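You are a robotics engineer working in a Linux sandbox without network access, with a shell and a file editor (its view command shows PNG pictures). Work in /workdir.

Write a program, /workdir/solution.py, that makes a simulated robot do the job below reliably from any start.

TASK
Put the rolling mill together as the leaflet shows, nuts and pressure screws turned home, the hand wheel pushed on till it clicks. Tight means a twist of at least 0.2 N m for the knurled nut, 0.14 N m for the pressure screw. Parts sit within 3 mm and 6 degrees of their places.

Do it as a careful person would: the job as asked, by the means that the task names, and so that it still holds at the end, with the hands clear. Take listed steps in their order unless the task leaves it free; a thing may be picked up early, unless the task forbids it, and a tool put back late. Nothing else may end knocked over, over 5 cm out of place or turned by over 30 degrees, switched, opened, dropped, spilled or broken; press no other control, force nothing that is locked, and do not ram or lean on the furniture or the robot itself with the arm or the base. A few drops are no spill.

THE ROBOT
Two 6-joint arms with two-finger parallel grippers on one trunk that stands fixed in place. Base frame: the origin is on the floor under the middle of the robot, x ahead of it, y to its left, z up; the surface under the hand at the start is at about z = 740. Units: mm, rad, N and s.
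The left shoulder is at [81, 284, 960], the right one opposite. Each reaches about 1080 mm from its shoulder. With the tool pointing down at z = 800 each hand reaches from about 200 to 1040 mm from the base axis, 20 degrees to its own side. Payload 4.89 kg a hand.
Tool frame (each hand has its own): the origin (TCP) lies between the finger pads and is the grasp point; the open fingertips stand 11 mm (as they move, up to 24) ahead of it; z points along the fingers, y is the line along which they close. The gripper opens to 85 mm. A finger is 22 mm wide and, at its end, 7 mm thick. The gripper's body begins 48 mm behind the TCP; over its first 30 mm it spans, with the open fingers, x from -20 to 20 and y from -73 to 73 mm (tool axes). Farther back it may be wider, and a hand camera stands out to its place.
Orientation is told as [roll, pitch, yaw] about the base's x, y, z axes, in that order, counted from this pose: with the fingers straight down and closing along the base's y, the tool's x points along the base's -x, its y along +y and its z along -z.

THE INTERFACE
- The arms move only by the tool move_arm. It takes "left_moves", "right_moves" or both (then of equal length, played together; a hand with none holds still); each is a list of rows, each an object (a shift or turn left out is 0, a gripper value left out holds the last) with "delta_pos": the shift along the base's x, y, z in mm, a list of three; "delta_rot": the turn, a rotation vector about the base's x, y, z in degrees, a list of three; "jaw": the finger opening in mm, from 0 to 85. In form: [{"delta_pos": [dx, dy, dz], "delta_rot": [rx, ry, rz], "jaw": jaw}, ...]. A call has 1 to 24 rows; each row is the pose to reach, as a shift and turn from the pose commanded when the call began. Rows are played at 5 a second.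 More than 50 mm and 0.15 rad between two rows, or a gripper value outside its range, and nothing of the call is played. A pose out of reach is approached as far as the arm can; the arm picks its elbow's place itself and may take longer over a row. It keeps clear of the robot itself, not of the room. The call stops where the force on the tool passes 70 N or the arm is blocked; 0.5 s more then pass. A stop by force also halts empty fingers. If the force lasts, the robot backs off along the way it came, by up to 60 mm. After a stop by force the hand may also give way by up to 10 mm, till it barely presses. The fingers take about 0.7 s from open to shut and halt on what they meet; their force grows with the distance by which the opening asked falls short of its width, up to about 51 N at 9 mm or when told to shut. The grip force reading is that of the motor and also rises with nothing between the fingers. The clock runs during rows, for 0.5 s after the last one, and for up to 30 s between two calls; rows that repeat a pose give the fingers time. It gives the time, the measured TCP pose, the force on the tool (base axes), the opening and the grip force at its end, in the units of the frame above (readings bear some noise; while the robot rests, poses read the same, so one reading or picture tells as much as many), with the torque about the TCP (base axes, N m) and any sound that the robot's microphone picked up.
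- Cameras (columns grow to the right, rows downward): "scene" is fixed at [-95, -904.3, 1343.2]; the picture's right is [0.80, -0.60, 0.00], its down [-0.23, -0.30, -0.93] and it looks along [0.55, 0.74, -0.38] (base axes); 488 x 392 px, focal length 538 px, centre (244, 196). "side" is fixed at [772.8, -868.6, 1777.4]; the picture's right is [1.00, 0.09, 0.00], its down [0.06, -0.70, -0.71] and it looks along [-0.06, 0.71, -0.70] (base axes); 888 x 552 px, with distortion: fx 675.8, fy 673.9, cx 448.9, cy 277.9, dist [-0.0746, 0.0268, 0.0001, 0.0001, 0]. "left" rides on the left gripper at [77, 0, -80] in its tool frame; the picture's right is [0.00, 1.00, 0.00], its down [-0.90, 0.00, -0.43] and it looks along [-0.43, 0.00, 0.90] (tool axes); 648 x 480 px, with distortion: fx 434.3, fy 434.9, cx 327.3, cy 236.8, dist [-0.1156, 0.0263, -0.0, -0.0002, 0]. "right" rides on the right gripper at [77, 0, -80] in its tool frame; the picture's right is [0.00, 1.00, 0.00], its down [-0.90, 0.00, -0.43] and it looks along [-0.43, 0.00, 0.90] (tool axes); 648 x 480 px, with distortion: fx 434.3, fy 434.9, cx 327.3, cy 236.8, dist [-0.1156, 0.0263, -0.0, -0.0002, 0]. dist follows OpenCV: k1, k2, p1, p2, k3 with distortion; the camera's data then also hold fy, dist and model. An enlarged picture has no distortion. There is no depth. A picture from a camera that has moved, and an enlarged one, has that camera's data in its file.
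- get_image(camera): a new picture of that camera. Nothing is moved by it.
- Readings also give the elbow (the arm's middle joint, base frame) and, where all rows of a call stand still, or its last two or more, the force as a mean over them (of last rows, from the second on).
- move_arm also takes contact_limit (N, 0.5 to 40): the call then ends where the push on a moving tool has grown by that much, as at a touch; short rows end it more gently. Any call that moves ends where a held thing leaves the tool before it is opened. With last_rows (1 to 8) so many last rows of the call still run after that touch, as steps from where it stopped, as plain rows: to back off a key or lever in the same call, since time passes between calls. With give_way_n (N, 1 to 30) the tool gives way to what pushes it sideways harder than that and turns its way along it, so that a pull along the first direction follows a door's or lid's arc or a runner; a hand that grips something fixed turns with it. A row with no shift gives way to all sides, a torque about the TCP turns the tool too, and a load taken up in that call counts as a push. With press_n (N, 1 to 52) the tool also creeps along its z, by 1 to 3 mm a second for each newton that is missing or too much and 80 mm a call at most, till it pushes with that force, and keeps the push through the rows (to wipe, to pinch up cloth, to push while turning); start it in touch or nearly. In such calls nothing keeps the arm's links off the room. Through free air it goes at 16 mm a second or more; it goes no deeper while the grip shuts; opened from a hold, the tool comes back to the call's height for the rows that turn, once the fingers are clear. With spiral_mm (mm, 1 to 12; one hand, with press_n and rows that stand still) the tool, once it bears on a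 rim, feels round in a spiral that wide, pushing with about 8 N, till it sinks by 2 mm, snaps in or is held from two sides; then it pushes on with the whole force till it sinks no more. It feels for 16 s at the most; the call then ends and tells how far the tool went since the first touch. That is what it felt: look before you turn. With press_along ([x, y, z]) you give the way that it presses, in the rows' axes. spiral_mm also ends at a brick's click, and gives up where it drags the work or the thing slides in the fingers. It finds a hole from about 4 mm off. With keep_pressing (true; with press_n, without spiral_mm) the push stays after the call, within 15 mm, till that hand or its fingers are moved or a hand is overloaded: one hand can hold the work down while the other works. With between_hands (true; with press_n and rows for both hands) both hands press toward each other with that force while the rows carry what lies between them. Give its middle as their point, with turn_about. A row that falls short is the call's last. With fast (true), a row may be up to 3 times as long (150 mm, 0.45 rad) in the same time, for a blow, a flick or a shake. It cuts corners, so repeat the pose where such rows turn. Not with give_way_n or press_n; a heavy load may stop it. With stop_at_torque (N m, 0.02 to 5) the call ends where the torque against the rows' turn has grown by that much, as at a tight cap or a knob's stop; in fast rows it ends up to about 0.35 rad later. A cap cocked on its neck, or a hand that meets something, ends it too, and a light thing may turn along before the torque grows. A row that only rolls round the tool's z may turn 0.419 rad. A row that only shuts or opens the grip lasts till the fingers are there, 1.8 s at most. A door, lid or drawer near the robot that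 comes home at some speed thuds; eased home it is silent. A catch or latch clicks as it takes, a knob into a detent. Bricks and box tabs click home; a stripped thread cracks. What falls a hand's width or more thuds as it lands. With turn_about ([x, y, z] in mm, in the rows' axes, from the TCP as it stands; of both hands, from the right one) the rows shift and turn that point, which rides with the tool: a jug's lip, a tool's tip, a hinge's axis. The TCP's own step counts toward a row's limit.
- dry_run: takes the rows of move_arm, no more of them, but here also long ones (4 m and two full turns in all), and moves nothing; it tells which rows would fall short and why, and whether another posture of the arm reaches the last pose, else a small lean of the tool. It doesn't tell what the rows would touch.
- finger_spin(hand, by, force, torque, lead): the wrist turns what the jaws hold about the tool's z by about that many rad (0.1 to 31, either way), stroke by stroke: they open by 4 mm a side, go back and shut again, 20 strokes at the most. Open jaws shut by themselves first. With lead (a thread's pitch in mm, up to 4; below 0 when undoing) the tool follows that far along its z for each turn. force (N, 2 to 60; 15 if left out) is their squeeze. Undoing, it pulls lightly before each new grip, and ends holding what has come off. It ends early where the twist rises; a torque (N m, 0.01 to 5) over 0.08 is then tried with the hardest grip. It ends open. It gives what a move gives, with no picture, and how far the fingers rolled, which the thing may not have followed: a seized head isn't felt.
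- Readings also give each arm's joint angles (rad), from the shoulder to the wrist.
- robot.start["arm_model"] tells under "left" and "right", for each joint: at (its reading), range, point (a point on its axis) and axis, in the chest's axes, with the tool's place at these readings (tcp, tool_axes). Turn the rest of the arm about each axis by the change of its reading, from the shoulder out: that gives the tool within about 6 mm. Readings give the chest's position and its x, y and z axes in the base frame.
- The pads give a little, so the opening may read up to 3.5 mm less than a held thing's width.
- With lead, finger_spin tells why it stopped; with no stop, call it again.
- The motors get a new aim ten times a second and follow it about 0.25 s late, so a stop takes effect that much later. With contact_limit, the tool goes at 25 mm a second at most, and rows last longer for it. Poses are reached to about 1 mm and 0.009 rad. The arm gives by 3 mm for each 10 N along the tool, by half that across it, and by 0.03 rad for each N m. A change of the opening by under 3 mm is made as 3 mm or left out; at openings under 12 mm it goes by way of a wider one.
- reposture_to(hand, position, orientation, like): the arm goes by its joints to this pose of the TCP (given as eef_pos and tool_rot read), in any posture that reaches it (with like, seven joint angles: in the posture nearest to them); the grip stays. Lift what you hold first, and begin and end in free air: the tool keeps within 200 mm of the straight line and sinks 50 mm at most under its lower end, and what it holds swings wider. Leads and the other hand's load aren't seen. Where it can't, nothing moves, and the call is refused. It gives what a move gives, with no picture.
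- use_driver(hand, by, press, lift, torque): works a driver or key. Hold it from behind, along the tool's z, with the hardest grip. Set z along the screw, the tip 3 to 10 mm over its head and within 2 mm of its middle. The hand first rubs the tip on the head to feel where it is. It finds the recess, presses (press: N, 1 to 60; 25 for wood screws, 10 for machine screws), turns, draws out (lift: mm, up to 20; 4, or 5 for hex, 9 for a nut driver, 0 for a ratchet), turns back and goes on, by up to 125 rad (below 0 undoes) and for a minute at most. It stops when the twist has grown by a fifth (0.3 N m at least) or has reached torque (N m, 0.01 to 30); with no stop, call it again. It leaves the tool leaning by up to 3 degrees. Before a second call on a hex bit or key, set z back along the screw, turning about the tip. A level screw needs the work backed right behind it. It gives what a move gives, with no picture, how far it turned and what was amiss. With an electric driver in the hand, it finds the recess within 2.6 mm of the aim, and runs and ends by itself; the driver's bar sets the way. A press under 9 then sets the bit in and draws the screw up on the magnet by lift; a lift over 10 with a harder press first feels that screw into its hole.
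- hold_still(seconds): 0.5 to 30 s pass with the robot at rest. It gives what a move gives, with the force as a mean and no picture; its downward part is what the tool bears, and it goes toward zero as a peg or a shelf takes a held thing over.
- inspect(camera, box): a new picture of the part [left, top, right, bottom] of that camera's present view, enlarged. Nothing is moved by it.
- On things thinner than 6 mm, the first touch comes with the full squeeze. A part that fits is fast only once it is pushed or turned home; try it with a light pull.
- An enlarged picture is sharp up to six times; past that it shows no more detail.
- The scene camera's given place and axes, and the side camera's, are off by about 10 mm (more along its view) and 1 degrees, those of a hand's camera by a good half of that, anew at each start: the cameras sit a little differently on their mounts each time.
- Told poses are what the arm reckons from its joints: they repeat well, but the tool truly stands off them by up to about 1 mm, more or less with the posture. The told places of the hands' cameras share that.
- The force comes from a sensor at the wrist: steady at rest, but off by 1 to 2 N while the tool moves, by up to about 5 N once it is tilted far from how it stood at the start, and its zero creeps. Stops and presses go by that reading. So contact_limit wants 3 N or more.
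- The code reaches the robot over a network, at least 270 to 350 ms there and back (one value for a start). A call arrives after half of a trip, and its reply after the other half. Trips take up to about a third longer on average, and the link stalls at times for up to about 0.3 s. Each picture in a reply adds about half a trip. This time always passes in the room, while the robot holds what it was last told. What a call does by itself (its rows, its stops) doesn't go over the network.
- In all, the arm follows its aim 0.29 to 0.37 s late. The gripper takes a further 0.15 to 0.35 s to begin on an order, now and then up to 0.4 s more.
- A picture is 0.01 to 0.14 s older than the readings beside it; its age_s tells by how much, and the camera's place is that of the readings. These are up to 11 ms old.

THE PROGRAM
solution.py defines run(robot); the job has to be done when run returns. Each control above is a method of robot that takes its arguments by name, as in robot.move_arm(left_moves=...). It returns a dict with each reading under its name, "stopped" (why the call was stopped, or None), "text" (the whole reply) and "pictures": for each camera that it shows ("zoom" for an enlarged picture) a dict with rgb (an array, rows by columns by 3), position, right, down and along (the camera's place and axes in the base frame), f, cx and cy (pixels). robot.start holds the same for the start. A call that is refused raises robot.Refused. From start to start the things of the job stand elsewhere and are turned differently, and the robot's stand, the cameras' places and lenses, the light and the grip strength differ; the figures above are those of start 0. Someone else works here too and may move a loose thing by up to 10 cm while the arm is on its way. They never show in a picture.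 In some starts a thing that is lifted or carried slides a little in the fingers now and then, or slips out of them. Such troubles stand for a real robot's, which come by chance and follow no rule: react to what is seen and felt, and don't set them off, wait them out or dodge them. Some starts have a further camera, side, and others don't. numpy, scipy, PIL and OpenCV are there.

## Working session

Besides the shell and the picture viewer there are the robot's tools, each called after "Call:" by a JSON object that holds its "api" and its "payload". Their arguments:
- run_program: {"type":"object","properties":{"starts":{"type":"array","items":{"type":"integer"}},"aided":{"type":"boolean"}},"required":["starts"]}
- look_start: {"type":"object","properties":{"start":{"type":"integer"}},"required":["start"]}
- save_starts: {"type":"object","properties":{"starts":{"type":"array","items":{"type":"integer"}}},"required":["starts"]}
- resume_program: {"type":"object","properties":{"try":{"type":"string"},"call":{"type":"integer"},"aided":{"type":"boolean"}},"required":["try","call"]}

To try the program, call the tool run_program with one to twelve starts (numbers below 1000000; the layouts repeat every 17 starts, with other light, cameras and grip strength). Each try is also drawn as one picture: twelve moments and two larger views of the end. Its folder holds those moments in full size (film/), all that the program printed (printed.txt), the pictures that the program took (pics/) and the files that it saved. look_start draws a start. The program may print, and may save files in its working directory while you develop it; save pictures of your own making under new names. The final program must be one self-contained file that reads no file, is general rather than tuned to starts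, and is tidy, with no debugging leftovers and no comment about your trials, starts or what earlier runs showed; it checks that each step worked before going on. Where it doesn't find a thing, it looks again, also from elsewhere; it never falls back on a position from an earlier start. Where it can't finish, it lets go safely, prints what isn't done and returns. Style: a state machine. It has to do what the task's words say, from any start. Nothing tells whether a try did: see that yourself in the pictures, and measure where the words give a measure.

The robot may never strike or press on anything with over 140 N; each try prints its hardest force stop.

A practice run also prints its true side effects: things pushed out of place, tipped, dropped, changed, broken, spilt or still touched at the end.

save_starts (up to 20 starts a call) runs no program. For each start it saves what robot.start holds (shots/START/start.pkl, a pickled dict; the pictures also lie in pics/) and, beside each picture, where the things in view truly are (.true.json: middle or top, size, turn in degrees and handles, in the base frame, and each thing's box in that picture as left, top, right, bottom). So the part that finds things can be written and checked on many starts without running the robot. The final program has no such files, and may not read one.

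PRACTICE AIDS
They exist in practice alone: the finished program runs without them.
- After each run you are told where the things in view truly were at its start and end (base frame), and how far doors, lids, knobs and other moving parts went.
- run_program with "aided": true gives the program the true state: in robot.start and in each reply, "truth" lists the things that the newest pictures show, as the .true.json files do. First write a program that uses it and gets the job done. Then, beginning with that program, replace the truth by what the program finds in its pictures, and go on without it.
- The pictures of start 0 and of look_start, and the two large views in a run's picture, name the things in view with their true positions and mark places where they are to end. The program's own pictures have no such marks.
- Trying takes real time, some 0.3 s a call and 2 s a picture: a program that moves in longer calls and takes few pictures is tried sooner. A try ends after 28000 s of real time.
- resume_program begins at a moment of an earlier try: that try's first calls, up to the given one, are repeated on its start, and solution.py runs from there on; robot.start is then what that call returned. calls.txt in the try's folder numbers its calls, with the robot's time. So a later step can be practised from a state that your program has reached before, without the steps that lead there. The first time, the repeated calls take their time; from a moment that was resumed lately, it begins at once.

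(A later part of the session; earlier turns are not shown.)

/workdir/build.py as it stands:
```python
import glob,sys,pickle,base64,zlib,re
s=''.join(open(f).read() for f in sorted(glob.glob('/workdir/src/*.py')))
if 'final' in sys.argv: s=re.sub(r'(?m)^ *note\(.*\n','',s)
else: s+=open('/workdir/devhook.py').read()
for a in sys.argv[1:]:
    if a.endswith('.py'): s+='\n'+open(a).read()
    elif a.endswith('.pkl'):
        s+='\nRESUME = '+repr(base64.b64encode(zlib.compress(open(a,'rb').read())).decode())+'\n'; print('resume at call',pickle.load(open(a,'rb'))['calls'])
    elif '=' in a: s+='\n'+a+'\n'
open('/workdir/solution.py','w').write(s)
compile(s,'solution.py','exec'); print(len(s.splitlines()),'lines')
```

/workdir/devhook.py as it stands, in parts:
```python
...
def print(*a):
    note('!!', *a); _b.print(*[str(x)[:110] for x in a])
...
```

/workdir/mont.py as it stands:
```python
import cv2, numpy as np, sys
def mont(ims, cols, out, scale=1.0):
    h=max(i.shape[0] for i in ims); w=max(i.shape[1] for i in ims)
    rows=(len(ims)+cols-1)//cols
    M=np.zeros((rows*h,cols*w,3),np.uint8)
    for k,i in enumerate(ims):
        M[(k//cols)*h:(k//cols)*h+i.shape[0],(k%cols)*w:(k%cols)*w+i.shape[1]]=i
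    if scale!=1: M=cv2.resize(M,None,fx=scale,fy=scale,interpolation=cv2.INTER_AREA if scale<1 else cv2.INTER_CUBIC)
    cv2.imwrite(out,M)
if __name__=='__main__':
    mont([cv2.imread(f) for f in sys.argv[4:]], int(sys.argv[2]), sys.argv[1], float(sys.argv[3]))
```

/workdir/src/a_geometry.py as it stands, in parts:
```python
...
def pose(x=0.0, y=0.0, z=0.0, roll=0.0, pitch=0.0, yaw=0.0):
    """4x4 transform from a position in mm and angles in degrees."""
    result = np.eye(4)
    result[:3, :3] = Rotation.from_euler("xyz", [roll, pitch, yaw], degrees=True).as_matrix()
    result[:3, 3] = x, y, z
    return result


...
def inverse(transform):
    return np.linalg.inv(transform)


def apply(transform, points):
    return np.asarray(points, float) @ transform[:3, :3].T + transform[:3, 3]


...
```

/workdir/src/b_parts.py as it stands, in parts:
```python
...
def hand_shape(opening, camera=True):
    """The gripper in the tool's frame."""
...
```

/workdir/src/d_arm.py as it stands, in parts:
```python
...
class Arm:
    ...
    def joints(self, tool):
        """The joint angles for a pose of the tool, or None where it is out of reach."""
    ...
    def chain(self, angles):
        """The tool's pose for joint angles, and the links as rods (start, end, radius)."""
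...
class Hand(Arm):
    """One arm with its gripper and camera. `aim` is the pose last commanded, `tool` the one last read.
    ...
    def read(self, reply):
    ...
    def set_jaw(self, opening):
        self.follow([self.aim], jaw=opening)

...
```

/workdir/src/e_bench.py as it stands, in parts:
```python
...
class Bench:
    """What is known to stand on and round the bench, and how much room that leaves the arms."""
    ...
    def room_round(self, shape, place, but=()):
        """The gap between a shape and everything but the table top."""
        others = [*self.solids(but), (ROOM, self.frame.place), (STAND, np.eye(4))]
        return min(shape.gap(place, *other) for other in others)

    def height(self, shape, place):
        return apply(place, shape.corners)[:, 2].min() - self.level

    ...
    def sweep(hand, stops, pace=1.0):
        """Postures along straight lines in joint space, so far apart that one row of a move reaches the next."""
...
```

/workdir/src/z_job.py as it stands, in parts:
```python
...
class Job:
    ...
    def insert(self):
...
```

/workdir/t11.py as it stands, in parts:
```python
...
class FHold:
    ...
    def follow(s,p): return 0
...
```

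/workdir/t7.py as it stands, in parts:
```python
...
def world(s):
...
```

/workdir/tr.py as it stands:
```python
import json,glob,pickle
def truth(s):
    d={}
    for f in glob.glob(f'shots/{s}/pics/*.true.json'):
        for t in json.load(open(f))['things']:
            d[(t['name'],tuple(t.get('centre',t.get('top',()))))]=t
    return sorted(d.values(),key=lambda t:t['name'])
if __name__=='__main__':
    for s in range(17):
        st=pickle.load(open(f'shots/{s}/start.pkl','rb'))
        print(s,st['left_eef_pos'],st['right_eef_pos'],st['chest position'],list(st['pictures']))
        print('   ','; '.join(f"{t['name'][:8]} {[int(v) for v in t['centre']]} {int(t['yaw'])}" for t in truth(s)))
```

View /workdir/view/a.png

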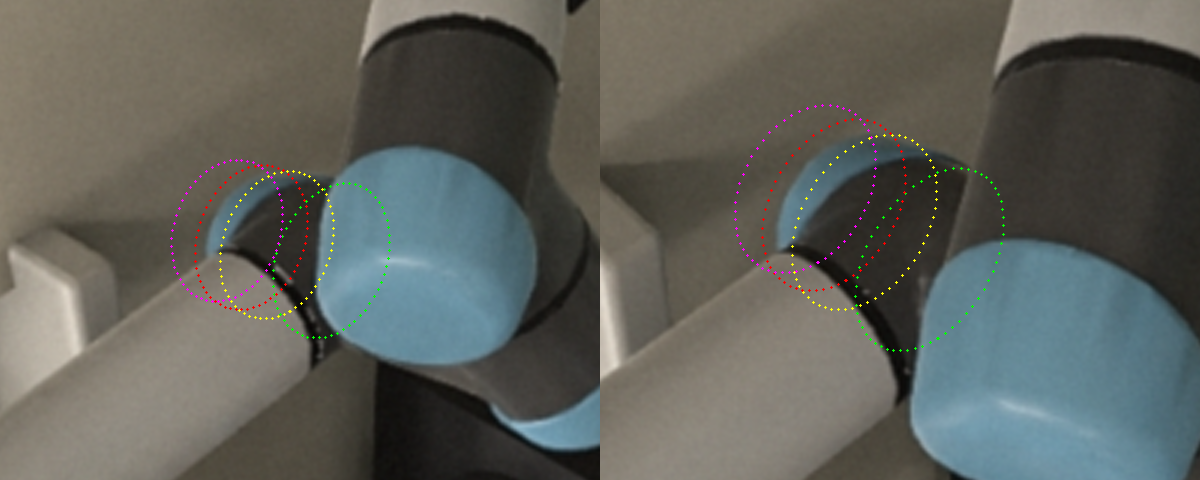

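```bash
cd /workdir && export OMP_NUM_THREADS=1 && cat > x_room3.py <<'E'
def posture(h, x, y, z, F):
    end = apply(F, (x, y, z)) - h.base; swing = np.arctan2(end[1], end[0]); far, high = np.hypot(*end[:2]), end[2]; span = np.hypot(far, high)
    elbow = np.arccos((span ** 2 - 425 ** 2 - 392 ** 2) / (2 * 425 * 392)); lift = np.arctan2(far, high) - np.arctan2(392 * np.sin(elbow), 425 + 392 * np.cos(elbow))
    return np.array([-swing, lift, elbow, lift + elbow + (0.75 if z < 320 else 0), np.pi / 2, 0])
SPOTS = ((-450, 480), (-450, 340), (-450, 276), (-450, 205), (-450, 140), (-500, 205), (-416, 205), (-350, 205), (-300, 276))
def run(robot):
    h = Hand(robot, 'left'); F = pose(750, 50, 740); h.set_jaw(20)
    def go(a):
        texts = []; read = h.read
        h.read = lambda r: (texts.append(r['text']), read(r))[1]
        s = h.follow([h.chain(q)[0] for q in Bench.sweep(h, [h.angles, a])]); del h.read
        return s, [l for t in texts for l in t.splitlines() if 'leant' in l]
    for x, z in SPOTS:
        r = go(posture(h, x, 380, z, F))
        if r[0] or r[1]: _b.print('start', x, z, r)
        for y in range(392, 500, 3):
            r = go(posture(h, x, y, z, F))
            if r[0] or r[1]: break
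        rod = h.chain(h.angles)[1][3]
        _b.print(x, z, y, apply(inverse(F), rod[0]).round(), apply(inverse(F), rod[1]).round(), str(r)[:90])
        go(posture(h, x, 380, z, F))
E
python3 build.py x_room3.py; cat > /tmp/a.py <<'E'
import sys; sys.path.insert(0,'/workdir')
from dev import *
from t7 import world
exec(open('x_room3.py').read())
b=world(4); h=b.hands[0]; b.hands[1].angles=b.hands[1].joints(b.hands[1].tool)
for x,z in SPOTS:
  for y in (380,470):
    a=posture(h,x,y,z,pose(750,50,740)); T=h.chain(a)[0]; print(x,y,z,a,T[:3,3],h.joints(T) is not None, b.height(hand_shape(20),T).round(), b.room_round(hand_shape(20),T))
E
python3 /tmp/a.py
```

```text
2274 lines
-450 380 480 [-0.04 -0.29  2.25  1.95  1.57  0.  ] [405.54 300.32 978.  ] True 214.0 30.0
-450 470 480 [-0.39 -0.24  2.21  1.97  1.57  0.  ] [443.86 434.8  978.  ] True 214.0 26.795364555780417
-450 380 340 [-0.04 -0.01  2.48  2.46  1.57  0.  ] [405.54 300.32 838.  ] True 74.0 30.0
-450 470 340 [-0.39  0.03  2.43  2.46  1.57  0.  ] [443.86 434.8  838.  ] True 74.0 30.0
-450 380 276 [-0.04  0.2   2.53  3.49  1.57  0.  ] [543.55 306.13 907.1 ] True 142.0 30.0
-450 470 276 [-0.39  0.23  2.48  3.47  1.57  0.  ] [571.35 487.95 907.1 ] True 142.0 30.0
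-450 380 205 [-0.04  0.49  2.55  3.79  1.57  0.  ] [543.55 306.13 836.1 ] True 71.0 30.0
-450 470 205 [-0.39  0.5   2.5   3.75  1.57  0.  ] [571.35 487.95 836.1 ] True 71.0 30.0
-450 380 140 [-0.04  0.76  2.52  4.02  1.57  0.  ] [543.55 306.13 771.1 ] True 6.0 0.8900291388587149
-450 470 140 [-0.39  0.75  2.47  3.97  1.57  0.  ] [571.35 487.95 771.1 ] True 6.0 -1.3701225499501604
-500 380 205 [-0.05  0.48  2.68  3.91  1.57  0.  ] [494.9  308.82 836.1 ] True 71.0 30.0
-500 470 205 [-0.48  0.48  2.61  3.85  1.57  0.  ] [523.13 512.38 836.1 ] True 71.0 30.0
-416 380 205 [-0.04  0.51  2.46  3.72  1.57  0.  ] [576.9  304.86 836.1 ] True 71.0 30.0
-416 470 205 [-0.35  0.52  2.41  3.68  1.57  0.  ] [603.64 475.82 836.1 ] True 71.0 30.0
-350 380 205 [-0.03  0.56  2.29  3.6   1.57  0.  ] [642.   303.13 836.1 ] True 71.0 30.0
-350 470 205 [-0.29  0.57  2.25  3.57  1.57  0.  ] [666.27 458.69 836.1 ] True 71.0 30.0
-300 380 276 [-0.03  0.43  2.14  3.32  1.57  0.  ] [691.51 302.21 907.1 ] True 142.0 30.0
-300 470 276 [-0.25  0.45  2.1   3.3   1.57  0.  ] [713.96 449.39 907.1 ] True 142.0 30.0
```

```bash
cd /workdir && ls && wc -l src/*.py && cat x_room3.py && cat devhook.py
```

```text
build.py
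dev.py
devhook.py
ed.py
exlib.py
kin0.py
leaf.py
leaflets.pkl
m_cal.py
m_f2.py
m_frame.py
m_joint.py
m_parts.py
m_w.py
mont.py
mounts0.pkl
mounts1.pkl
mounts2.pkl
o1.txt
o2.txt
pics
runs
shots
show.py
solution.py
src
src_v1
src_v2
start0
t1.py
t10.py
t11.py
t2.py
t3.py
t4.py
t5.py
t6.py
t7.py
t8.py
t9.py
tr.py
tri.py
view
x_room.py
x_room2.py
x_room3.py
x_wheel.py
   217 src/a_geometry.py
   298 src/b_parts.py
   186 src/c_vision.py
   169 src/d_arm.py
   192 src/e_bench.py
   273 src/f_search.py
   241 src/g_plan.py
   166 src/h_crew.py
   429 src/z_job.py
  2171 total
def posture(h, x, y, z, F):
    end = apply(F, (x, y, z)) - h.base; swing = np.arctan2(end[1], end[0]); far, high = np.hypot(*end[:2]), end[2]; span = np.hypot(far, high)
    elbow = np.arccos((span ** 2 - 425 ** 2 - 392 ** 2) / (2 * 425 * 392)); lift = np.arctan2(far, high) - np.arctan2(392 * np.sin(elbow), 425 + 392 * np.cos(elbow))
    return np.array([-swing, lift, elbow, lift + elbow + (0.75 if z < 320 else 0), np.pi / 2, 0])
SPOTS = ((-450, 480), (-450, 340), (-450, 276), (-450, 205), (-450, 140), (-500, 205), (-416, 205), (-350, 205), (-300, 276))
def run(robot):
    h = Hand(robot, 'left'); F = pose(750, 50, 740); h.set_jaw(20)
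    def go(a):
        texts = []; read = h.read
        h.read = lambda r: (texts.append(r['text']), read(r))[1]
        s = h.follow([h.chain(q)[0] for q in Bench.sweep(h, [h.angles, a])]); del h.read
        return s, [l for t in texts for l in t.splitlines() if 'leant' in l]
    for x, z in SPOTS:
        r = go(posture(h, x, 380, z, F))
        if r[0] or r[1]: _b.print('start', x, z, r)
        for y in range(392, 500, 3):
            r = go(posture(h, x, y, z, F))
            if r[0] or r[1]: break
        rod = h.chain(h.angles)[1][3]
        _b.print(x, z, y, apply(inverse(F), rod[0]).round(), apply(inverse(F), rod[1]).round(), str(r)[:90])
        go(posture(h, x, 380, z, F))


# ---- development only
import pickle as _pk, time as _time, builtins as _b, base64 as _b64, zlib as _zl, traceback as _tb
np.set_printoptions(precision=2, suppress=True, linewidth=200)
_count = itertools.count()
_calls = [0]; _clock = [0.0]
RESUME = None; STOP_AT = 99; EXTRA = None; STEPS = None; HOOK = None
def note(*a, **k):
    with open('log.txt', 'a') as f: _b.print(*[round(float(x), 2) if isinstance(x, (float, np.floating)) else x for x in a], file=f)
def print(*a):
    note('!!', *a); _b.print(*[str(x)[:110] for x in a])
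_picture = Hand.picture
def _saving(self, data):
    n = next(_count)
    d = dict(data, rgb=cv2.imencode('.png', np.asarray(data['rgb']))[1], side=self.side, told=TOLD_MOUNT, mount=self.mount, opening=self.opening,
             state=_dump(_job[0]) if _job and _job[0].bench else None)
    _pk.dump(d, open(f'p{n:03d}.pkl', 'wb'))
    note(f'  [p{n:03d} {self.side}]')
    return _picture(self, data)
Hand.picture = _saving
_job = []
class _Robot:
    def __init__(self, robot): self._r = robot; self.start = robot.start; self.Refused = robot.Refused
    def __getattr__(self, name):
        def call(**k):
            _calls[0] += 1
            try: r = getattr(self._r, name)(**k)
            except self.Refused as e: note(f'  #{_calls[0]} {name} REFUSED {e}'); raise
            if name not in ('get_image', 'inspect', 'dry_run'):
                side = k.get('hand') or ('left' if 'left_moves' in k else 'right'); rows = k.get(side + '_moves', ())
                o = ' '.join(f'{a[:7]}={np.round(b, 2)}' for a, b in k.items() if 'moves' not in a and a != 'hand')
                jaw = [round(x['jaw']) for x in rows if 'jaw' in x]; _clock[0] = r.get('clock', 0)
                snd = [l for l in r['text'].splitlines() if any(w in l.lower() for w in ('sound', 'heard', 'click', 'thud', 'crack'))]
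                note(f"  #{_calls[0]} t={_clock[0]:.0f} {name[:4]} {side[0]}{len(rows)} {jaw or ''}{o} -> {np.array(r[side+'_eef_pos'])} F{np.array(r[side+'_ft_force'])} w{r[side+'_grip_width']} g{r[side+'_gripper_force']}",
                      ('STOP ' + r['stopped'][:90]) if r['stopped'] else '', *snd)
                if name != 'move_arm' or 'spiral_mm' in k: note('     TEXT', ' | '.join(l for l in r['text'].splitlines() if not l.startswith(('left', 'right', 'chest', 'clock'))), 'torque', r[side + '_wrist_torque'])
            return r
        return call
_KINDS = {k.name: k for k in [FRAME, LEAFLET, *HOLDERS, *PARTS]}
def _dump(job):
    th = job.bench.things; L = _LEAF[0]
    return dict(things=[(t.kind.name, t.place, t.loose, t.score) for t in th], done=[(L.index(s), th.index(t)) for s, t in job.done.items() if t in th], calls=_calls[0],
                held=job.hold and job.plan and (job.plan.thing.kind.name, job.hold.place), step=job.step and L.index(job.step),
                mounts=[((h.bias, h.looks), h.mount, h.aim) for h in job.hands], start=_START[0])
_START = [None]; _LEAF = [None]
_advance = Job.advance
def _logged(self, state):
    if state.__name__ == 'next_step':
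        _pk.dump(_dump(self), open(f'state{len(self.done):02d}_{_calls[0]}.pkl', 'wb'))
        if len(self.done) >= STOP_AT: return None
    else: note(f'== {state.__name__} step {len(self.done)} {self.name if self.step else ""} cpu {_time.process_time():.0f}')
    if HOOK: HOOK(self, state)
    new = _advance(self, state)
    if new and new.__name__ == 'approach':
        p = self.plan; note('plan', p.hand.side, p.thing.kind.name, p.thing.centre, 'tilt', angle_between(p.pick.tool[:3, 2], -Z), 'skew', p.pick.skew, 'w', p.grip.width, 'goal', None if p.goal is None else p.goal[:3, 3])
    return new
Job.advance = _logged
_real_run = run
_init = Job.__init__
def _init2(self, robot):
    _init(self, robot); _job.append(self); _LEAF[0] = self.steps
    if STEPS: self.steps = [self.steps[i] for i in STEPS] + [s for i, s in enumerate(self.steps) if i not in STEPS]
Job.__init__ = _init2
def run(robot):
    try: _dev_run(_Robot(robot))
    except Exception: note(_tb.format_exc()); raise
def _dev_run(robot):
    if RESUME is None:
        s = robot.start; _START[0] = {'arm_model': s['arm_model'], 'chest position': s['chest position']}
        return _real_run(robot)
    d = _pk.loads(_zl.decompress(_b64.b64decode(RESUME))); _START[0] = d['start']; _calls[0] = d['calls']
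    now = robot._r.hold_still(seconds=0.5); _calls[0] += 1
    robot.start = {**now, **d['start']}
    job = Job(robot)
    for h, (told, mount, aim) in zip(job.hands, d['mounts']): (h.bias, h.looks), h.mount, h.aim = told, mount, aim; h.read(now)
    things = [Thing(_KINDS[n], p, l, s) for n, p, l, s in d['things']]
    job.bench = Bench(things[0].place, job.hands); job.bench.frame, job.bench.leaflet = things[:2]; job.bench.things = things
    job.crew = Crew(job.hands, job.bench); job.done = {_LEAF[0][s]: things[i] for s, i in d['done']}
    if EXTRA: return EXTRA(job)
    job.run(job.next_step)
```

```bash
cd /workdir && cat src/d_arm.py
```

```text
# ---------------------------------------------------------------- the arms

TOLD_MOUNT = pose(77, 0, -80, roll=-25.5, yaw=90)
# How far the tool may rest from its aim, in mm and degrees.
PLAY = np.array([0.8, 0.8, 0.8, 0.4, 0.4, 0.4])
# How far the arm gives under a push, in mm for each newton.
GIVE = 0.36


class Trouble(Exception):
    """A step did not go as it should."""


def rigid(position, x_axis, y_axis, z_axis):
    left, _, right = np.linalg.svd(np.c_[x_axis, y_axis, z_axis])
    result = np.eye(4)
    result[:3, :3], result[:3, 3] = left @ right, position
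    return result


def camera_pose(data):
    return rigid(data["position"], data["right"], data["down"], data["along"])


def cross(a, b):
    return np.array([a[1] * b[2] - a[2] * b[1], a[2] * b[0] - a[0] * b[2], a[0] * b[1] - a[1] * b[0]])


class Arm:
    """Kinematics of one arm, in the posture with the elbow up."""

    UPPER, FORE, ASIDE, WRIST, TOOL = 425.0, 392.0, 134.0, 100.0, 242.0
    STRETCH = 812.0

    def __init__(self, side, start):
        model = start["arm_model"][side]
        self.side, self.sign = side, 1 if side == "left" else -1
        self.base = np.add(start["chest position"], model["point"][0])
        self.limits = np.delete(np.array(model["range"], float), 2, 0) + (0.06, -0.06)
        self.limits[4] = 0.5, np.pi - 0.5
        self.parking = pose(330, 400, 1150, pitch=180) if side == "left" else pose(290, -560, 1150, pitch=180, yaw=-30)

    def joints(self, tool):
        """The joint angles for a pose of the tool, or None where it is out of reach."""
        forward = tool[:3, 2]
        wrist = tool[:3, 3] - self.TOOL * forward - self.base
        radius = np.hypot(wrist[0], wrist[1])
        if radius < 1.3 * self.ASIDE:
            return None
        swing = np.arctan2(wrist[1], wrist[0]) + self.sign * np.arcsin(self.ASIDE / radius)
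        out, left = np.array([np.cos(swing), np.sin(swing), 0]), np.array([-np.sin(swing), np.cos(swing), 0])
        link = unit(cross(forward, left))
        far, high = (wrist - self.WRIST * link) @ out, wrist[2] - self.WRIST * link[2]
        span = np.hypot(far, high)
        if not 120 < span < self.STRETCH:
            return None
        elbow = np.arccos((span ** 2 - self.UPPER ** 2 - self.FORE ** 2) / (2 * self.UPPER * self.FORE))
        lift = np.arctan2(far, high) - np.arctan2(self.FORE * np.sin(elbow), self.UPPER + self.FORE * np.cos(elbow))
        angles = np.array([-self.sign * swing, lift, elbow, lift + elbow + np.arctan2(link[2], link @ out),
                           np.arccos(np.clip(-self.sign * forward @ left, -1, 1)),
                           -self.sign * np.arctan2(-tool[:3, 0] @ cross(forward, link), -tool[:3, 0] @ link)])
        return angles if ((angles > self.limits[:, 0]) & (angles < self.limits[:, 1])).all() else None

    def chain(self, angles):
        """The tool's pose for joint angles, and the links as rods (start, end, radius)."""
        swing, lift, elbow, nod, lean, roll = angles * (-self.sign, 1, 1, 1, 1, -self.sign)
        out, left = np.array([np.cos(swing), np.sin(swing), 0]), np.array([-np.sin(swing), np.cos(swing), 0])
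        inward = -self.sign * left
        middle = self.base + self.UPPER * (np.sin(lift) * out + np.cos(lift) * Z)
        end = middle + self.FORE * (np.sin(lift + elbow) * out + np.cos(lift + elbow) * Z)
        link = np.cos(nod - lift - elbow) * out + np.sin(nod - lift - elbow) * Z
        corner = end + self.ASIDE * inward
        wrist = corner + self.WRIST * link
        forward = np.cos(lean) * inward + np.sin(lean) * cross(left, link)
        x_axis = -np.cos(roll) * link - np.sin(roll) * cross(forward, link)
        tool = np.eye(4)
        tool[:3] = np.array([x_axis, cross(forward, x_axis), forward, wrist + self.TOOL * forward]).T
        return tool, [(self.base - 160 * Z, self.base, 75), (self.base + 138 * inward, middle + 138 * inward, 55),
                      (middle + 20 * inward, middle + 150 * inward, 56), (middle + 7 * inward, end + 7 * inward, 42),
                      (end - 16 * inward, corner, 42), (corner - 20 * link, wrist, 42),
                      (wrist - 20 * forward, wrist + 85 * forward, 42)]

    @functools.lru_cache(8)
    def bulk(self, angles):
        """Centres and radii of balls that fill the links; the last two enclose the gripper."""
        tool, rods = self.chain(np.array(angles))
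        shares = np.linspace(0, 1, 8)[:, None]
        centres = [start + shares * (end - start) for start, end, _ in rods] + [apply(tool, [-90 * Z, 0 * Z])]
        return np.vstack(centres), np.r_[np.repeat([radius for *_, radius in rods], len(shares)), 100.0, 100.0]


class Hand(Arm):
    """One arm with its gripper and camera. `aim` is the pose last commanded, `tool` the one last read.

    The tool's readings and the camera's told places differ by a steady `bias`; poses are kept in the camera's terms.
    """

    def __init__(self, robot, side):
        super().__init__(side, robot.start)
        self.robot = robot
        self.bias, self.looks, self.clicked, self.blocked = np.zeros(3), 0, False, []
        self.read(robot.start)
        self.aim = self.tool
        self.mount = TOLD_MOUNT

    def read(self, reply):
        def reading(name):
            return reply[f"{self.side}_{name}"]

        self.tool = pose(*(self.bias + reading("eef_pos")), *np.degrees(reading("tool_rot"))) @ pose(pitch=180)
        self.angles = np.delete(np.array(reading("joint angles"), float), 2)
        self.opening, self.squeeze = reading("grip_width"), reading("gripper_force")
        self.clicked |= bool(re.search(r"heard:.*(snap|click)", reply["text"]))
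        return reply

    def follow(self, poses, jaw=None, **options):
        """Move through the poses. Returns why the move was stopped, or None."""
        for first in range(0, len(poses), 24):
            steps = [difference(self.aim, target) for target in poses[first:first + 24]]
            rows = [{"delta_pos": step[:3].tolist(), "delta_rot": step[3:].tolist()} for step in steps]
            if jaw is not None:
                rows[0]["jaw"] = float(np.clip(jaw, 0, 85))
            stop = self.read(self.robot.move_arm(**{f"{self.side}_moves": rows}, **options))["stopped"]
            if stop and "blocked" in stop:
                self.blocked.append(self.angles)
            if stop or "press_n" in options:
                self.aim = self.tool
                return stop
            self.aim = moved(self.aim, steps[-1])
        error = difference(self.aim, self.tool)
        self.aim = moved(self.aim, error - 0.75 * np.clip(error, -PLAY, PLAY))
        return "the tool fell short of its aim" if np.linalg.norm(error[:3]) > 8 else None

    def glide(self, target, stride=25.0, **options):
        """Move in a straight line."""
        step = difference(self.aim, target)
        count = int(max(np.linalg.norm(step[:3]) / stride, np.linalg.norm(step[3:]) / 6)) + 1
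        return self.follow([moved(self.aim, step * (k + 1) / count) for k in range(count)], **options)

    def set_jaw(self, opening):
        self.follow([self.aim], jaw=opening)

    def press(self, way, forces, **options):
        """Push with one force after the other till something has clicked, then ease off."""
        for force in forces:
            self.follow([self.aim] * 8, press_n=force, press_along=way.tolist(), **options)
            if self.clicked:
                break
        self.glide(shifted(self.aim, -GIVE * force * way), 5)

    def spin(self, angle, thread):
        """Turn a part along its thread, stroke by stroke. Returns whether the twist rose to the thread's torque."""
        reply = self.read(self.robot.finger_spin(hand=self.side, by=angle, force=20, torque=thread.torque,
                                                 lead=float(np.copysign(thread.lead, angle))))
        self.aim = self.tool
        return "rose to the torque" in reply["text"]

    def picture(self, data):
        tool = camera_pose(data) @ inverse(TOLD_MOUNT)
        return Picture(data, tool, self.mount, [(hand_shape(round(max(self.opening, 0)), False), tool)])

    def look(self):
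        picture = self.picture(self.robot.get_image(camera=self.side)["pictures"][self.side])
        self.looks += 1
        change = (picture.tool - self.tool)[:3, 3] / self.looks
        self.bias, self.tool, self.aim = self.bias + change, shifted(self.tool, change), shifted(self.aim, change)
        return picture
```

```bash
cd /workdir && cat src/e_bench.py && cat src/g_plan.py
```

```text
# ---------------------------------------------------------------- the bench and the ways across it


@dataclass(eq=False)
class Thing:
    kind: Kind
    place: np.ndarray
    loose: bool = True
    score: float = 1.0

    @property
    def centre(self):
        return apply(self.place, self.kind.shape.centre)

    def overlaps(self, other):
        inside = apply(inverse(other.place) @ self.place, self.kind.shape.core)
        return (other.kind.shape.distance(inside) < 0).mean() > 0.15

    def turned(self, yaw):
        """Its place after a turn about the upright through its middle."""
        return pose(*self.centre, yaw=yaw) @ shifted(self.place, -self.centre)


class Bench:
    """What is known to stand on and round the bench, and how much room that leaves the arms."""

    TRAVEL_HEIGHT = 140.0

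    def __init__(self, frame_place, hands):
        self.frame = Thing(FRAME, frame_place, loose=False)
        self.leaflet = Thing(LEAFLET, frame_place @ pose(x=190), loose=False)
        self.things = [self.frame, self.leaflet]
        self.hands = hands
        self.random = np.random.default_rng(0)

    @property
    def level(self):
        return self.frame.place[2, 3]

    @contextlib.contextmanager
    def supposing(self, things):
        actual, self.things = self.things, things
        try:
            yield
        finally:
            self.things = actual

    def solids(self, but=()):
        return [(thing.kind.shape, thing.place) for thing in self.things if thing not in but]

    def room_round(self, shape, place, but=()):
        """The gap between a shape and everything but the table top."""
        others = [*self.solids(but), (ROOM, self.frame.place), (STAND, np.eye(4))]
        return min(shape.gap(place, *other) for other in others)

    def height(self, shape, place):
        return apply(place, shape.corners)[:, 2].min() - self.level

    def arm_room(self, hand, angles):
        """The gap round an arm's links. It also shrinks toward postures in which the arm has been blocked."""
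        centres, radii = (part[8:-2] for part in hand.bulk(tuple(angles)))
        room = min(shape.nearest(apply(inverse(place), centres), radii)
                   for shape, place in [*self.solids(), (ROOM, self.frame.place), (TABLE, self.frame.place)])
        return min(room, STAND.nearest(centres[16:], radii[16:]),
                   *(60 * np.abs(angles - posture)[:4].max() for posture in hand.blocked))

    def other(self, hand):
        return next(one for one in self.hands if one is not hand)

    def room_from_other_arm(self, hand, angles, parked=False):
        other = self.other(hand)
        centres, radii = hand.bulk(tuple(angles))
        others, other_radii = other.bulk(tuple(other.joints(other.parking) if parked else other.angles))
        return (np.linalg.norm(centres[:, None] - others, axis=2) - radii[:, None] - other_radii).min()

    def room(self, hand, angles, opening, load=None):
        """The least gap round a gripper and what it holds; round the arm's links a third of it will do."""
        tool = hand.chain(angles)[0]
        bodies = [(hand_shape(round(opening)), tool)] + ([(load.shape, tool @ load.place)] if load else [])
        return min(3 * self.arm_room(hand, angles), self.room_from_other_arm(hand, angles),
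                   *(min(self.room_round(*body), self.height(*body)) for body in bodies))

    def lowest(self, tool, load):
        """The height over the table of a gripper and what it holds."""
        return min(self.height(hand_shape(30), tool), self.height(load.shape, tool @ load.place) if load else np.inf)

    def aloft(self, hand, tool, height, load):
        """Joint angles that lift the tool till it and its load are at a height, drawn in as far as that needs."""
        lifted, inward = raised(tool, max(height - self.lowest(tool, load), 0)), unit((hand.base - tool[:3, 3]) * (1, 1, 0))
        postures = (hand.joints(shifted(lifted, pull * inward)) for pull in range(0, 200, 10))
        return next((angles for angles in postures if angles is not None), None)

    def route(self, hand, target, opening, load=None):
        """Poses that lead the tool to a target, clear of everything and well over the table, or None."""
        start, end = hand.angles, hand.joints(target)
        if end is None:
            return None
        ends = [(tool[:3, 3], self.room(hand, angles, opening, load), self.lowest(tool, load))
                for tool, angles in ((hand.tool, start), (target, end))]

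        def free(angles):
            tool = hand.chain(angles)[0]
            gap = min(18, *(0.7 * room - 1 + 0.1 * np.linalg.norm(tool[:3, 3] - point) for point, room, _ in ends))
            floor = min(100, *(low - 15 + 0.5 * np.linalg.norm(tool[:2, 3] - point[:2]) for point, _, low in ends))
            return (tool[2, 2] < -0.2 and self.lowest(tool, load) > floor and hand.joints(tool) is not None
                    and self.room(hand, angles, opening, load) >= gap)

        def clear(stops):
            return all(angles is not None for angles in stops) and all(map(free, self.sweep(hand, stops)[:-1]))

        plain = [[start, self.aloft(hand, hand.tool, height, load), self.aloft(hand, target, height, load), end]
                 for height in self.TRAVEL_HEIGHT + np.array([0, 50, 90, 140])]
        near = [[start, end]] if np.linalg.norm(difference(hand.tool, target)[:2]) < 50 else []
        stops = next(filter(clear, near + plain), None)
        if stops is None:
            stops = self.explore(hand, plain[1], free)
            if stops is None:
                return None
            stops = self.straighten(stops, clear)
        return [hand.chain(angles)[0] for angles in self.sweep(hand, stops, 1.0 if load else 1.25)]

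    def explore(self, hand, plain, free):
        """Postures that join the ends of a blocked way, found by growing a tree of free ones from each; or None."""
        start, up, down, end = plain
        trees = [[[start]], [[end]]]
        low = np.maximum(np.minimum(start, end) - 0.7, hand.limits[:, 0])
        high = np.minimum(np.maximum(start, end) + 0.7, hand.limits[:, 1])

        def grow(tree, aim, most):
            branch = min(tree, key=lambda branch: np.linalg.norm((branch[-1] - aim) * (3, 3, 2.5, 1.5, 1.5, 0.7)))
            for angles in itertools.takewhile(free, self.sweep(hand, [branch[-1], aim])[:most]):
                branch = [*branch, angles]
                tree.append(branch)
            return branch

        for tree, aim in zip(trees, (up, down)):
            if aim is not None:
                grow(tree, aim, None)
        for attempt in range(500):
            one, other = trees if attempt % 2 else trees[::-1]
            first = grow(one, self.random.uniform(low, high), 6)
            second = grow(other, first[-1], None)
            if np.allclose(first[-1], second[-1]):
                return first + second[-2::-1] if attempt % 2 else second + first[-2::-1]
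        return None

    @staticmethod
    def straighten(stops, clear):
        """Leave out the stops that a straight way can pass by."""
        kept = [0]
        while kept[-1] < len(stops) - 1:
            here = kept[-1]
            kept.append(next((there for there in range(len(stops) - 1, here + 1, -2)
                              if clear([stops[here], stops[there]])), here + 1))
        return [stops[index] for index in kept]

    @staticmethod
    def sweep(hand, stops, pace=1.0):
        """Postures along straight lines in joint space, so far apart that one row of a move reaches the next."""
        postures = []
        for start, end in zip(stops, stops[1:]):
            shares = np.linspace(0, 1, 9)
            tools = [hand.chain(start + share * (end - start))[0] for share in shares]
            steps = np.array([difference(*pair) for pair in zip(tools, tools[1:])])
            lengths = np.maximum(np.linalg.norm(steps[:, :3], axis=1) / 34, np.linalg.norm(steps[:, 3:], axis=1) / 5.8)
            lengths = np.r_[0, np.cumsum(lengths)] / pace
            if lengths[-1] > 0.01:
                marks = np.linspace(0, lengths[-1], int(lengths[-1]) + 2)[1:]
                postures += [start + share * (end - start) for share in np.interp(marks, lengths, shares)]
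        return postures or [stops[-1]]

    def viewpoints(self, hand, point, distance, elevation, bearing_angle, but=()):
        """Poses of the tool from which its camera sees a point, those nearest to a wished direction first."""
        blockers = self.solids(but)
        changes = sorted(itertools.product(range(-48, 49, 8), range(-180, 180, 15), (0, 0.25, -0.2)),
                         key=lambda change: abs(change[0]) + 0.5 * abs(change[1]) + 80 * abs(change[2]))
        for rise, swing, stretch in changes:
            if not 30 <= elevation + rise <= 90:
                continue
            camera = (pose(*point, yaw=bearing_angle + swing) @ pose(pitch=90 + elevation + rise)
                      @ pose(z=-distance * (1 + stretch), yaw=90))
            tool = camera @ inverse(TOLD_MOUNT)
            angles = hand.joints(tool)
            if angles is None or self.height(hand_shape(85), tool) < 45:
                continue
            if min(self.arm_room(hand, angles), self.room_round(hand_shape(85), tool), self.room_from_other_arm(hand, angles)) < 18:
                continue
            if not any(shape.hides(apply(inverse(place), [point]), apply(inverse(place), camera[:3, 3]))[0]
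                       for shape, place in blockers):
                yield tool


# ---------------------------------------------------------------- planning

# The tool's pose and opening for taking a thing, and the angle by which the closing fingers turn it.
Pick = namedtuple("Pick", "cost tool opening skew")
# The tool's pose with the part in its seat, the part's turn and lean there, and how far before that it is let go.
Seating = namedtuple("Seating", "cost tool turn drop")
# `goal` is a place on the table, or None for the seat in the mill.
Plan = namedtuple("Plan", "hand thing grip pick goal")

STAND_OFF = 60.0


def effort(tool, angles):
    """How unhandy a posture is: a tilted tool, a stretched arm, a wrist near the end of its turn."""
    return (angle_between(tool[:3, 2], -Z) / 12 + 6 * max(0.0, 0.6 - angles[2]) + 0.2 * abs(angles[5])
            + 2 * max(0.0, abs(angles[5]) - 2.5))


@functools.cache
def clears_own_part(kind, grip):
    return hand_shape(round(grip.width + 6)).gap(grip.tool, kind.shape, np.eye(4)) > 1.5


@functools.cache
def usable_rests(kind, grip):
    """The resting faces on which a part can be taken or put down with a grip, on a bare table."""
    if not clears_own_part(kind, grip):
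        return set()
    corners = hand_shape(round(grip.width)).corners
    return {index for index, rest in enumerate(kind.rests) for tool in (rest @ twin @ grip.tool for twin in kind.twins)
            if tool[2, 2] < -0.45 and apply(tool, corners)[:, 2].min() > 2}


class Planner:
    """Chooses the arm and the grip for a step, with a stop on the table where no single grip will do.

    whim: how much chance weighs in the choice, so that a step that went wrong is tried in another way.
    """

    def __init__(self, bench, step, whim=0.0):
        self.bench, self.step, self.whim = bench, step, whim
        self.way = bench.frame.place[:3, :3] @ step.way
        self.seatings = {}

    def handiest(self, hand, options, appraise):
        """The cheapest of (tool, detail) options, as (cost, tool, detail, result), or None.

        appraise(tool, detail) gives a further cost and a result, or None where the option won't do.
        """
        reachable = [(effort(tool, angles) + self.whim * self.bench.random.random(), tool, detail)
                     for tool, detail in options if tool[2, 2] < -0.3 and (angles := hand.joints(tool)) is not None]
        best = None
        for cost, tool, detail in sorted(reachable, key=lambda option: option[0]):
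            if best is not None and cost >= best[0] - 0.2:
                break
            found = appraise(tool, detail)
            if found is not None and (best is None or cost + found[0] < best[0]):
                best = cost + found[0], tool, detail, found[1]
        return best

    def room(self, hand, tools, opening, margin, but=()):
        """The least gap round the gripper over some poses; None if that is too small or the arm can't take them."""
        least = FAR
        for tool in tools:
            angles = hand.joints(tool)
            if angles is None or self.bench.arm_room(hand, angles) < 3 * margin:
                return None
            least = min(least, self.bench.room_round(hand_shape(round(opening)), tool, but),
                        self.bench.room_from_other_arm(hand, angles, parked=True) - 20)
            if least < margin:
                return None
        return least

    def pick(self, hand, thing, grip, skew=0, margin=3.0, twins=None):
        """The best way to take a thing with a grip, or None."""
        shape, slant = thing.kind.shape, np.radians(abs(skew))
        opening = min(85, round(grip.width / np.cos(slant) + 36 * np.tan(slant) + 8 + 2 * margin))
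        turned = thing.turned(skew)

        def appraise(tool, _):
            if self.bench.height(hand_shape(round(grip.width)), tool) < 0.65 * margin:
                return None
            if skew and hand_shape(opening).gap(tool, shape, thing.place) < 2:
                return None
            ways = [tool, tool @ pose(z=-STAND_OFF), tool @ pose(z=-20), raised(tool, 40)]
            room = self.room(hand, ways, opening, margin, [thing])
            return None if room is None else (0.3 * max(0.0, 8 - room), None)

        if not clears_own_part(thing.kind, grip) or skew and self.bench.room_round(shape, turned, [thing]) < 2:
            return None
        best = self.handiest(hand, [(turned @ twin @ grip.tool, None) for twin in twins or thing.kind.twins], appraise)
        return best and Pick(best[0], best[1], opening, skew)

    def push(self, thing):
        """The hand and the pick with which the fingertips can best push a thing into its seat, or None."""
        options = [(hand, pick) for hand in self.bench.hands for push in thing.kind.pushes
                   if (pick := self.pick(hand, thing, push, margin=1.0))]
        return min(options, key=lambda option: option[1].cost, default=None)

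    def seating(self, hand, held, width, margin=1.8):
        """The best way to bring a part, held at a place in the tool's frame, to its seat, or None."""
        step, seat = self.step, self.bench.frame.place @ self.step.seat

        def appraise(tool, _):
            backs = np.linspace(step.slack, step.entry + 10, int(step.entry / 20) + 2)
            ways = [shifted(tool, -back * self.way) for back in backs] + [step.leaving(tool)]
            room = self.room(hand, ways, width + 8, margin)
            if room is None:
                return None
            drop = step.slack
            while drop > 0 and self.room(hand, [shifted(tool, (1 - drop) * self.way)], width + 8, margin):
                drop -= 1
            return 0.3 * max(0.0, 8 - room) + 0.1 * drop, drop

        side = inverse(seat)[:3, :3] @ unit(np.cross(Z, hand.base - seat[:3, 3]))
        for lean in (0, 1, 2, 3, 4) if step.thread else (0,):
            tipped = pose(z=step.rim) @ twist(np.r_[0, 0, 0, lean * side]) @ pose(z=-step.rim)
            options = [(seat @ tipped @ twin @ inverse(held), tipped @ twin) for twin in step.kind.twins]
            best = self.handiest(hand, options, appraise)
            if best:
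                return Seating(best[0] + 3 * lean, *best[1:])
        return None

    def seating_for(self, hand, grip):
        """The seating for a grip. A threaded part may be set in with any grip, and gripped anew to be turned."""
        if (hand, grip) not in self.seatings:
            fit = (grip.firm or self.step.thread) and clears_own_part(self.step.kind, grip)
            self.seatings[hand, grip] = self.seating(hand, inverse(grip.tool), grip.width) if fit else None
        return self.seatings[hand, grip]

    def direct(self, things, **leeway):
        """The cheapest plan that takes one of the things straight to its seat, or None."""
        best, least = None, np.inf
        for grip, hand, thing in itertools.product(self.step.kind.grips, self.bench.hands, things):
            if grip.cost >= least - 0.5:
                break
            seating = self.seating_for(hand, grip)
            pick = seating and grip.cost + seating.cost < least - 0.3 and self.pick(hand, thing, grip, **leeway)
            if pick and grip.cost + seating.cost + pick.cost < least:
                best, least = Plan(hand, thing, grip, pick, None), grip.cost + seating.cost + pick.cost
        return best

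    def regrips(self):
        """For each resting face, how many stops on the table it takes till a grip can fit the part."""
        kind, needed = self.step.kind, {}
        for grip in kind.grips:
            rests = usable_rests(kind, grip) - set(needed)
            if rests and any(self.seating_for(hand, grip) for hand in self.bench.hands):
                needed.update(dict.fromkeys(rests, 0))
        for count in (1, 2, 3):
            known = set(needed)
            for grip in kind.grips:
                if usable_rests(kind, grip) & known:
                    needed.update(dict.fromkeys(usable_rests(kind, grip) - known, count))
        return needed

    def free_spots(self, hand, thing):
        """Bare spots on the table, the best for a hand to work at first."""
        radius = thing.kind.shape.radius + 22
        clearing = Shape([cylinder(radius, 1, 60, count=10)], spacing=10)
        spots = apply(self.bench.frame.place, [(x, y, 0) for x in np.linspace(radius - 235, 160, 9)
                                               for y in range(-480, 421, 30)])
        shared = np.array([560, hand.sign * 90, self.bench.level])
        for spot in sorted(spots, key=lambda spot: np.linalg.norm(spot - shared)):
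            place = pose(*spot)
            if (self.bench.room_round(clearing, place) > 0
                    and FRAME.shape.gap(self.bench.frame.place, clearing, place) > 15):
                yield spot

    def set_down(self, hand, thing, grip, rest, final):
        """A place on the table, on a resting face, where a hand can leave a thing that it holds, or None."""
        others = [other for other in self.bench.things if other is not thing]

        def appraise(_, place):
            there = Thing(thing.kind, place)
            with self.bench.supposing([*others, there]):
                fine = self.pick(hand, there, grip, twins=[pose()]) and (not final or self.direct([there]))
            return (0, None) if fine else None

        upright = min((rest @ twin for twin in thing.kind.twins), key=lambda place: (place @ grip.tool)[2, 2])
        for spot in itertools.islice(self.free_spots(hand, thing), 0, 30, 3):
            places = [pose(*spot, yaw=yaw) @ upright for yaw in range(0, 360, 15)]
            best = self.handiest(hand, [(place @ grip.tool, place) for place in places], appraise)
            if best:
                return best[2]
        return None

    def relay(self, things, **leeway):
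        """A plan that brings one of the things nearer to a pose from which it can be fitted, or None."""
        kind = self.step.kind
        for count in sorted(set(self.regrips.values())):
            for grip, hand, thing in itertools.product(kind.grips, self.bench.hands, things):
                rests = [index for index in usable_rests(kind, grip) if self.regrips.get(index) == count]
                pick = rests and self.pick(hand, thing, grip, **leeway)
                for index in rests if pick else ():
                    goal = self.set_down(hand, thing, grip, kind.rests[index], count == 0)
                    if goal is not None:
                        return Plan(hand, thing, grip, pick, goal)
        return None

    def put_aside(self, hand, thing, grip):
        """Any free place on the table for a thing that a hand holds, or None. What comes in a holder stays there."""
        rests = sorted(usable_rests(thing.kind, grip)) if thing.kind.stand is None else ()
        goals = (self.set_down(hand, thing, grip, thing.kind.rests[index], False) for index in rests)
        return next((goal for goal in goals if goal is not None), None)

    def make_room(self, things):
        """A plan that takes a loose neighbour away from one of the things, or None."""
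        for thing, other in itertools.product(things, self.bench.things):
            gap = thing.kind.shape.gap(thing.place, other.kind.shape, other.place)
            if other.loose and other not in things and gap < FAR:
                for grip, hand in itertools.product(other.kind.grips, self.bench.hands):
                    pick = self.pick(hand, other, grip)
                    goal = self.put_aside(hand, other, grip) if pick else None
                    if goal is not None:
                        return Plan(hand, other, grip, pick, goal)
        return None

    def plans(self, things):
        """Plans, or None in their place, from the roomiest to the tightest."""
        yield self.direct(things)
        yield self.relay(things)
        for skew in (15, -15, 28, -28, 40, -40):
            yield self.relay(things, skew=skew)
        yield self.make_room(things)
        yield self.direct(things, margin=1.0)
        yield self.relay(things, margin=1.0)

    def plan(self, things):
        return next(filter(None, self.plans(things)), None)

    def turning(self):
        """The hand, the grip and the seating with which a threaded part can best be turned, or None."""
        options = [(hand, grip, seating) for hand in self.bench.hands for grip in self.step.kind.grips
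                   if grip.firm and (seating := self.seating_for(hand, grip))]
        return min(options, key=lambda option: option[2].cost, default=None)
```

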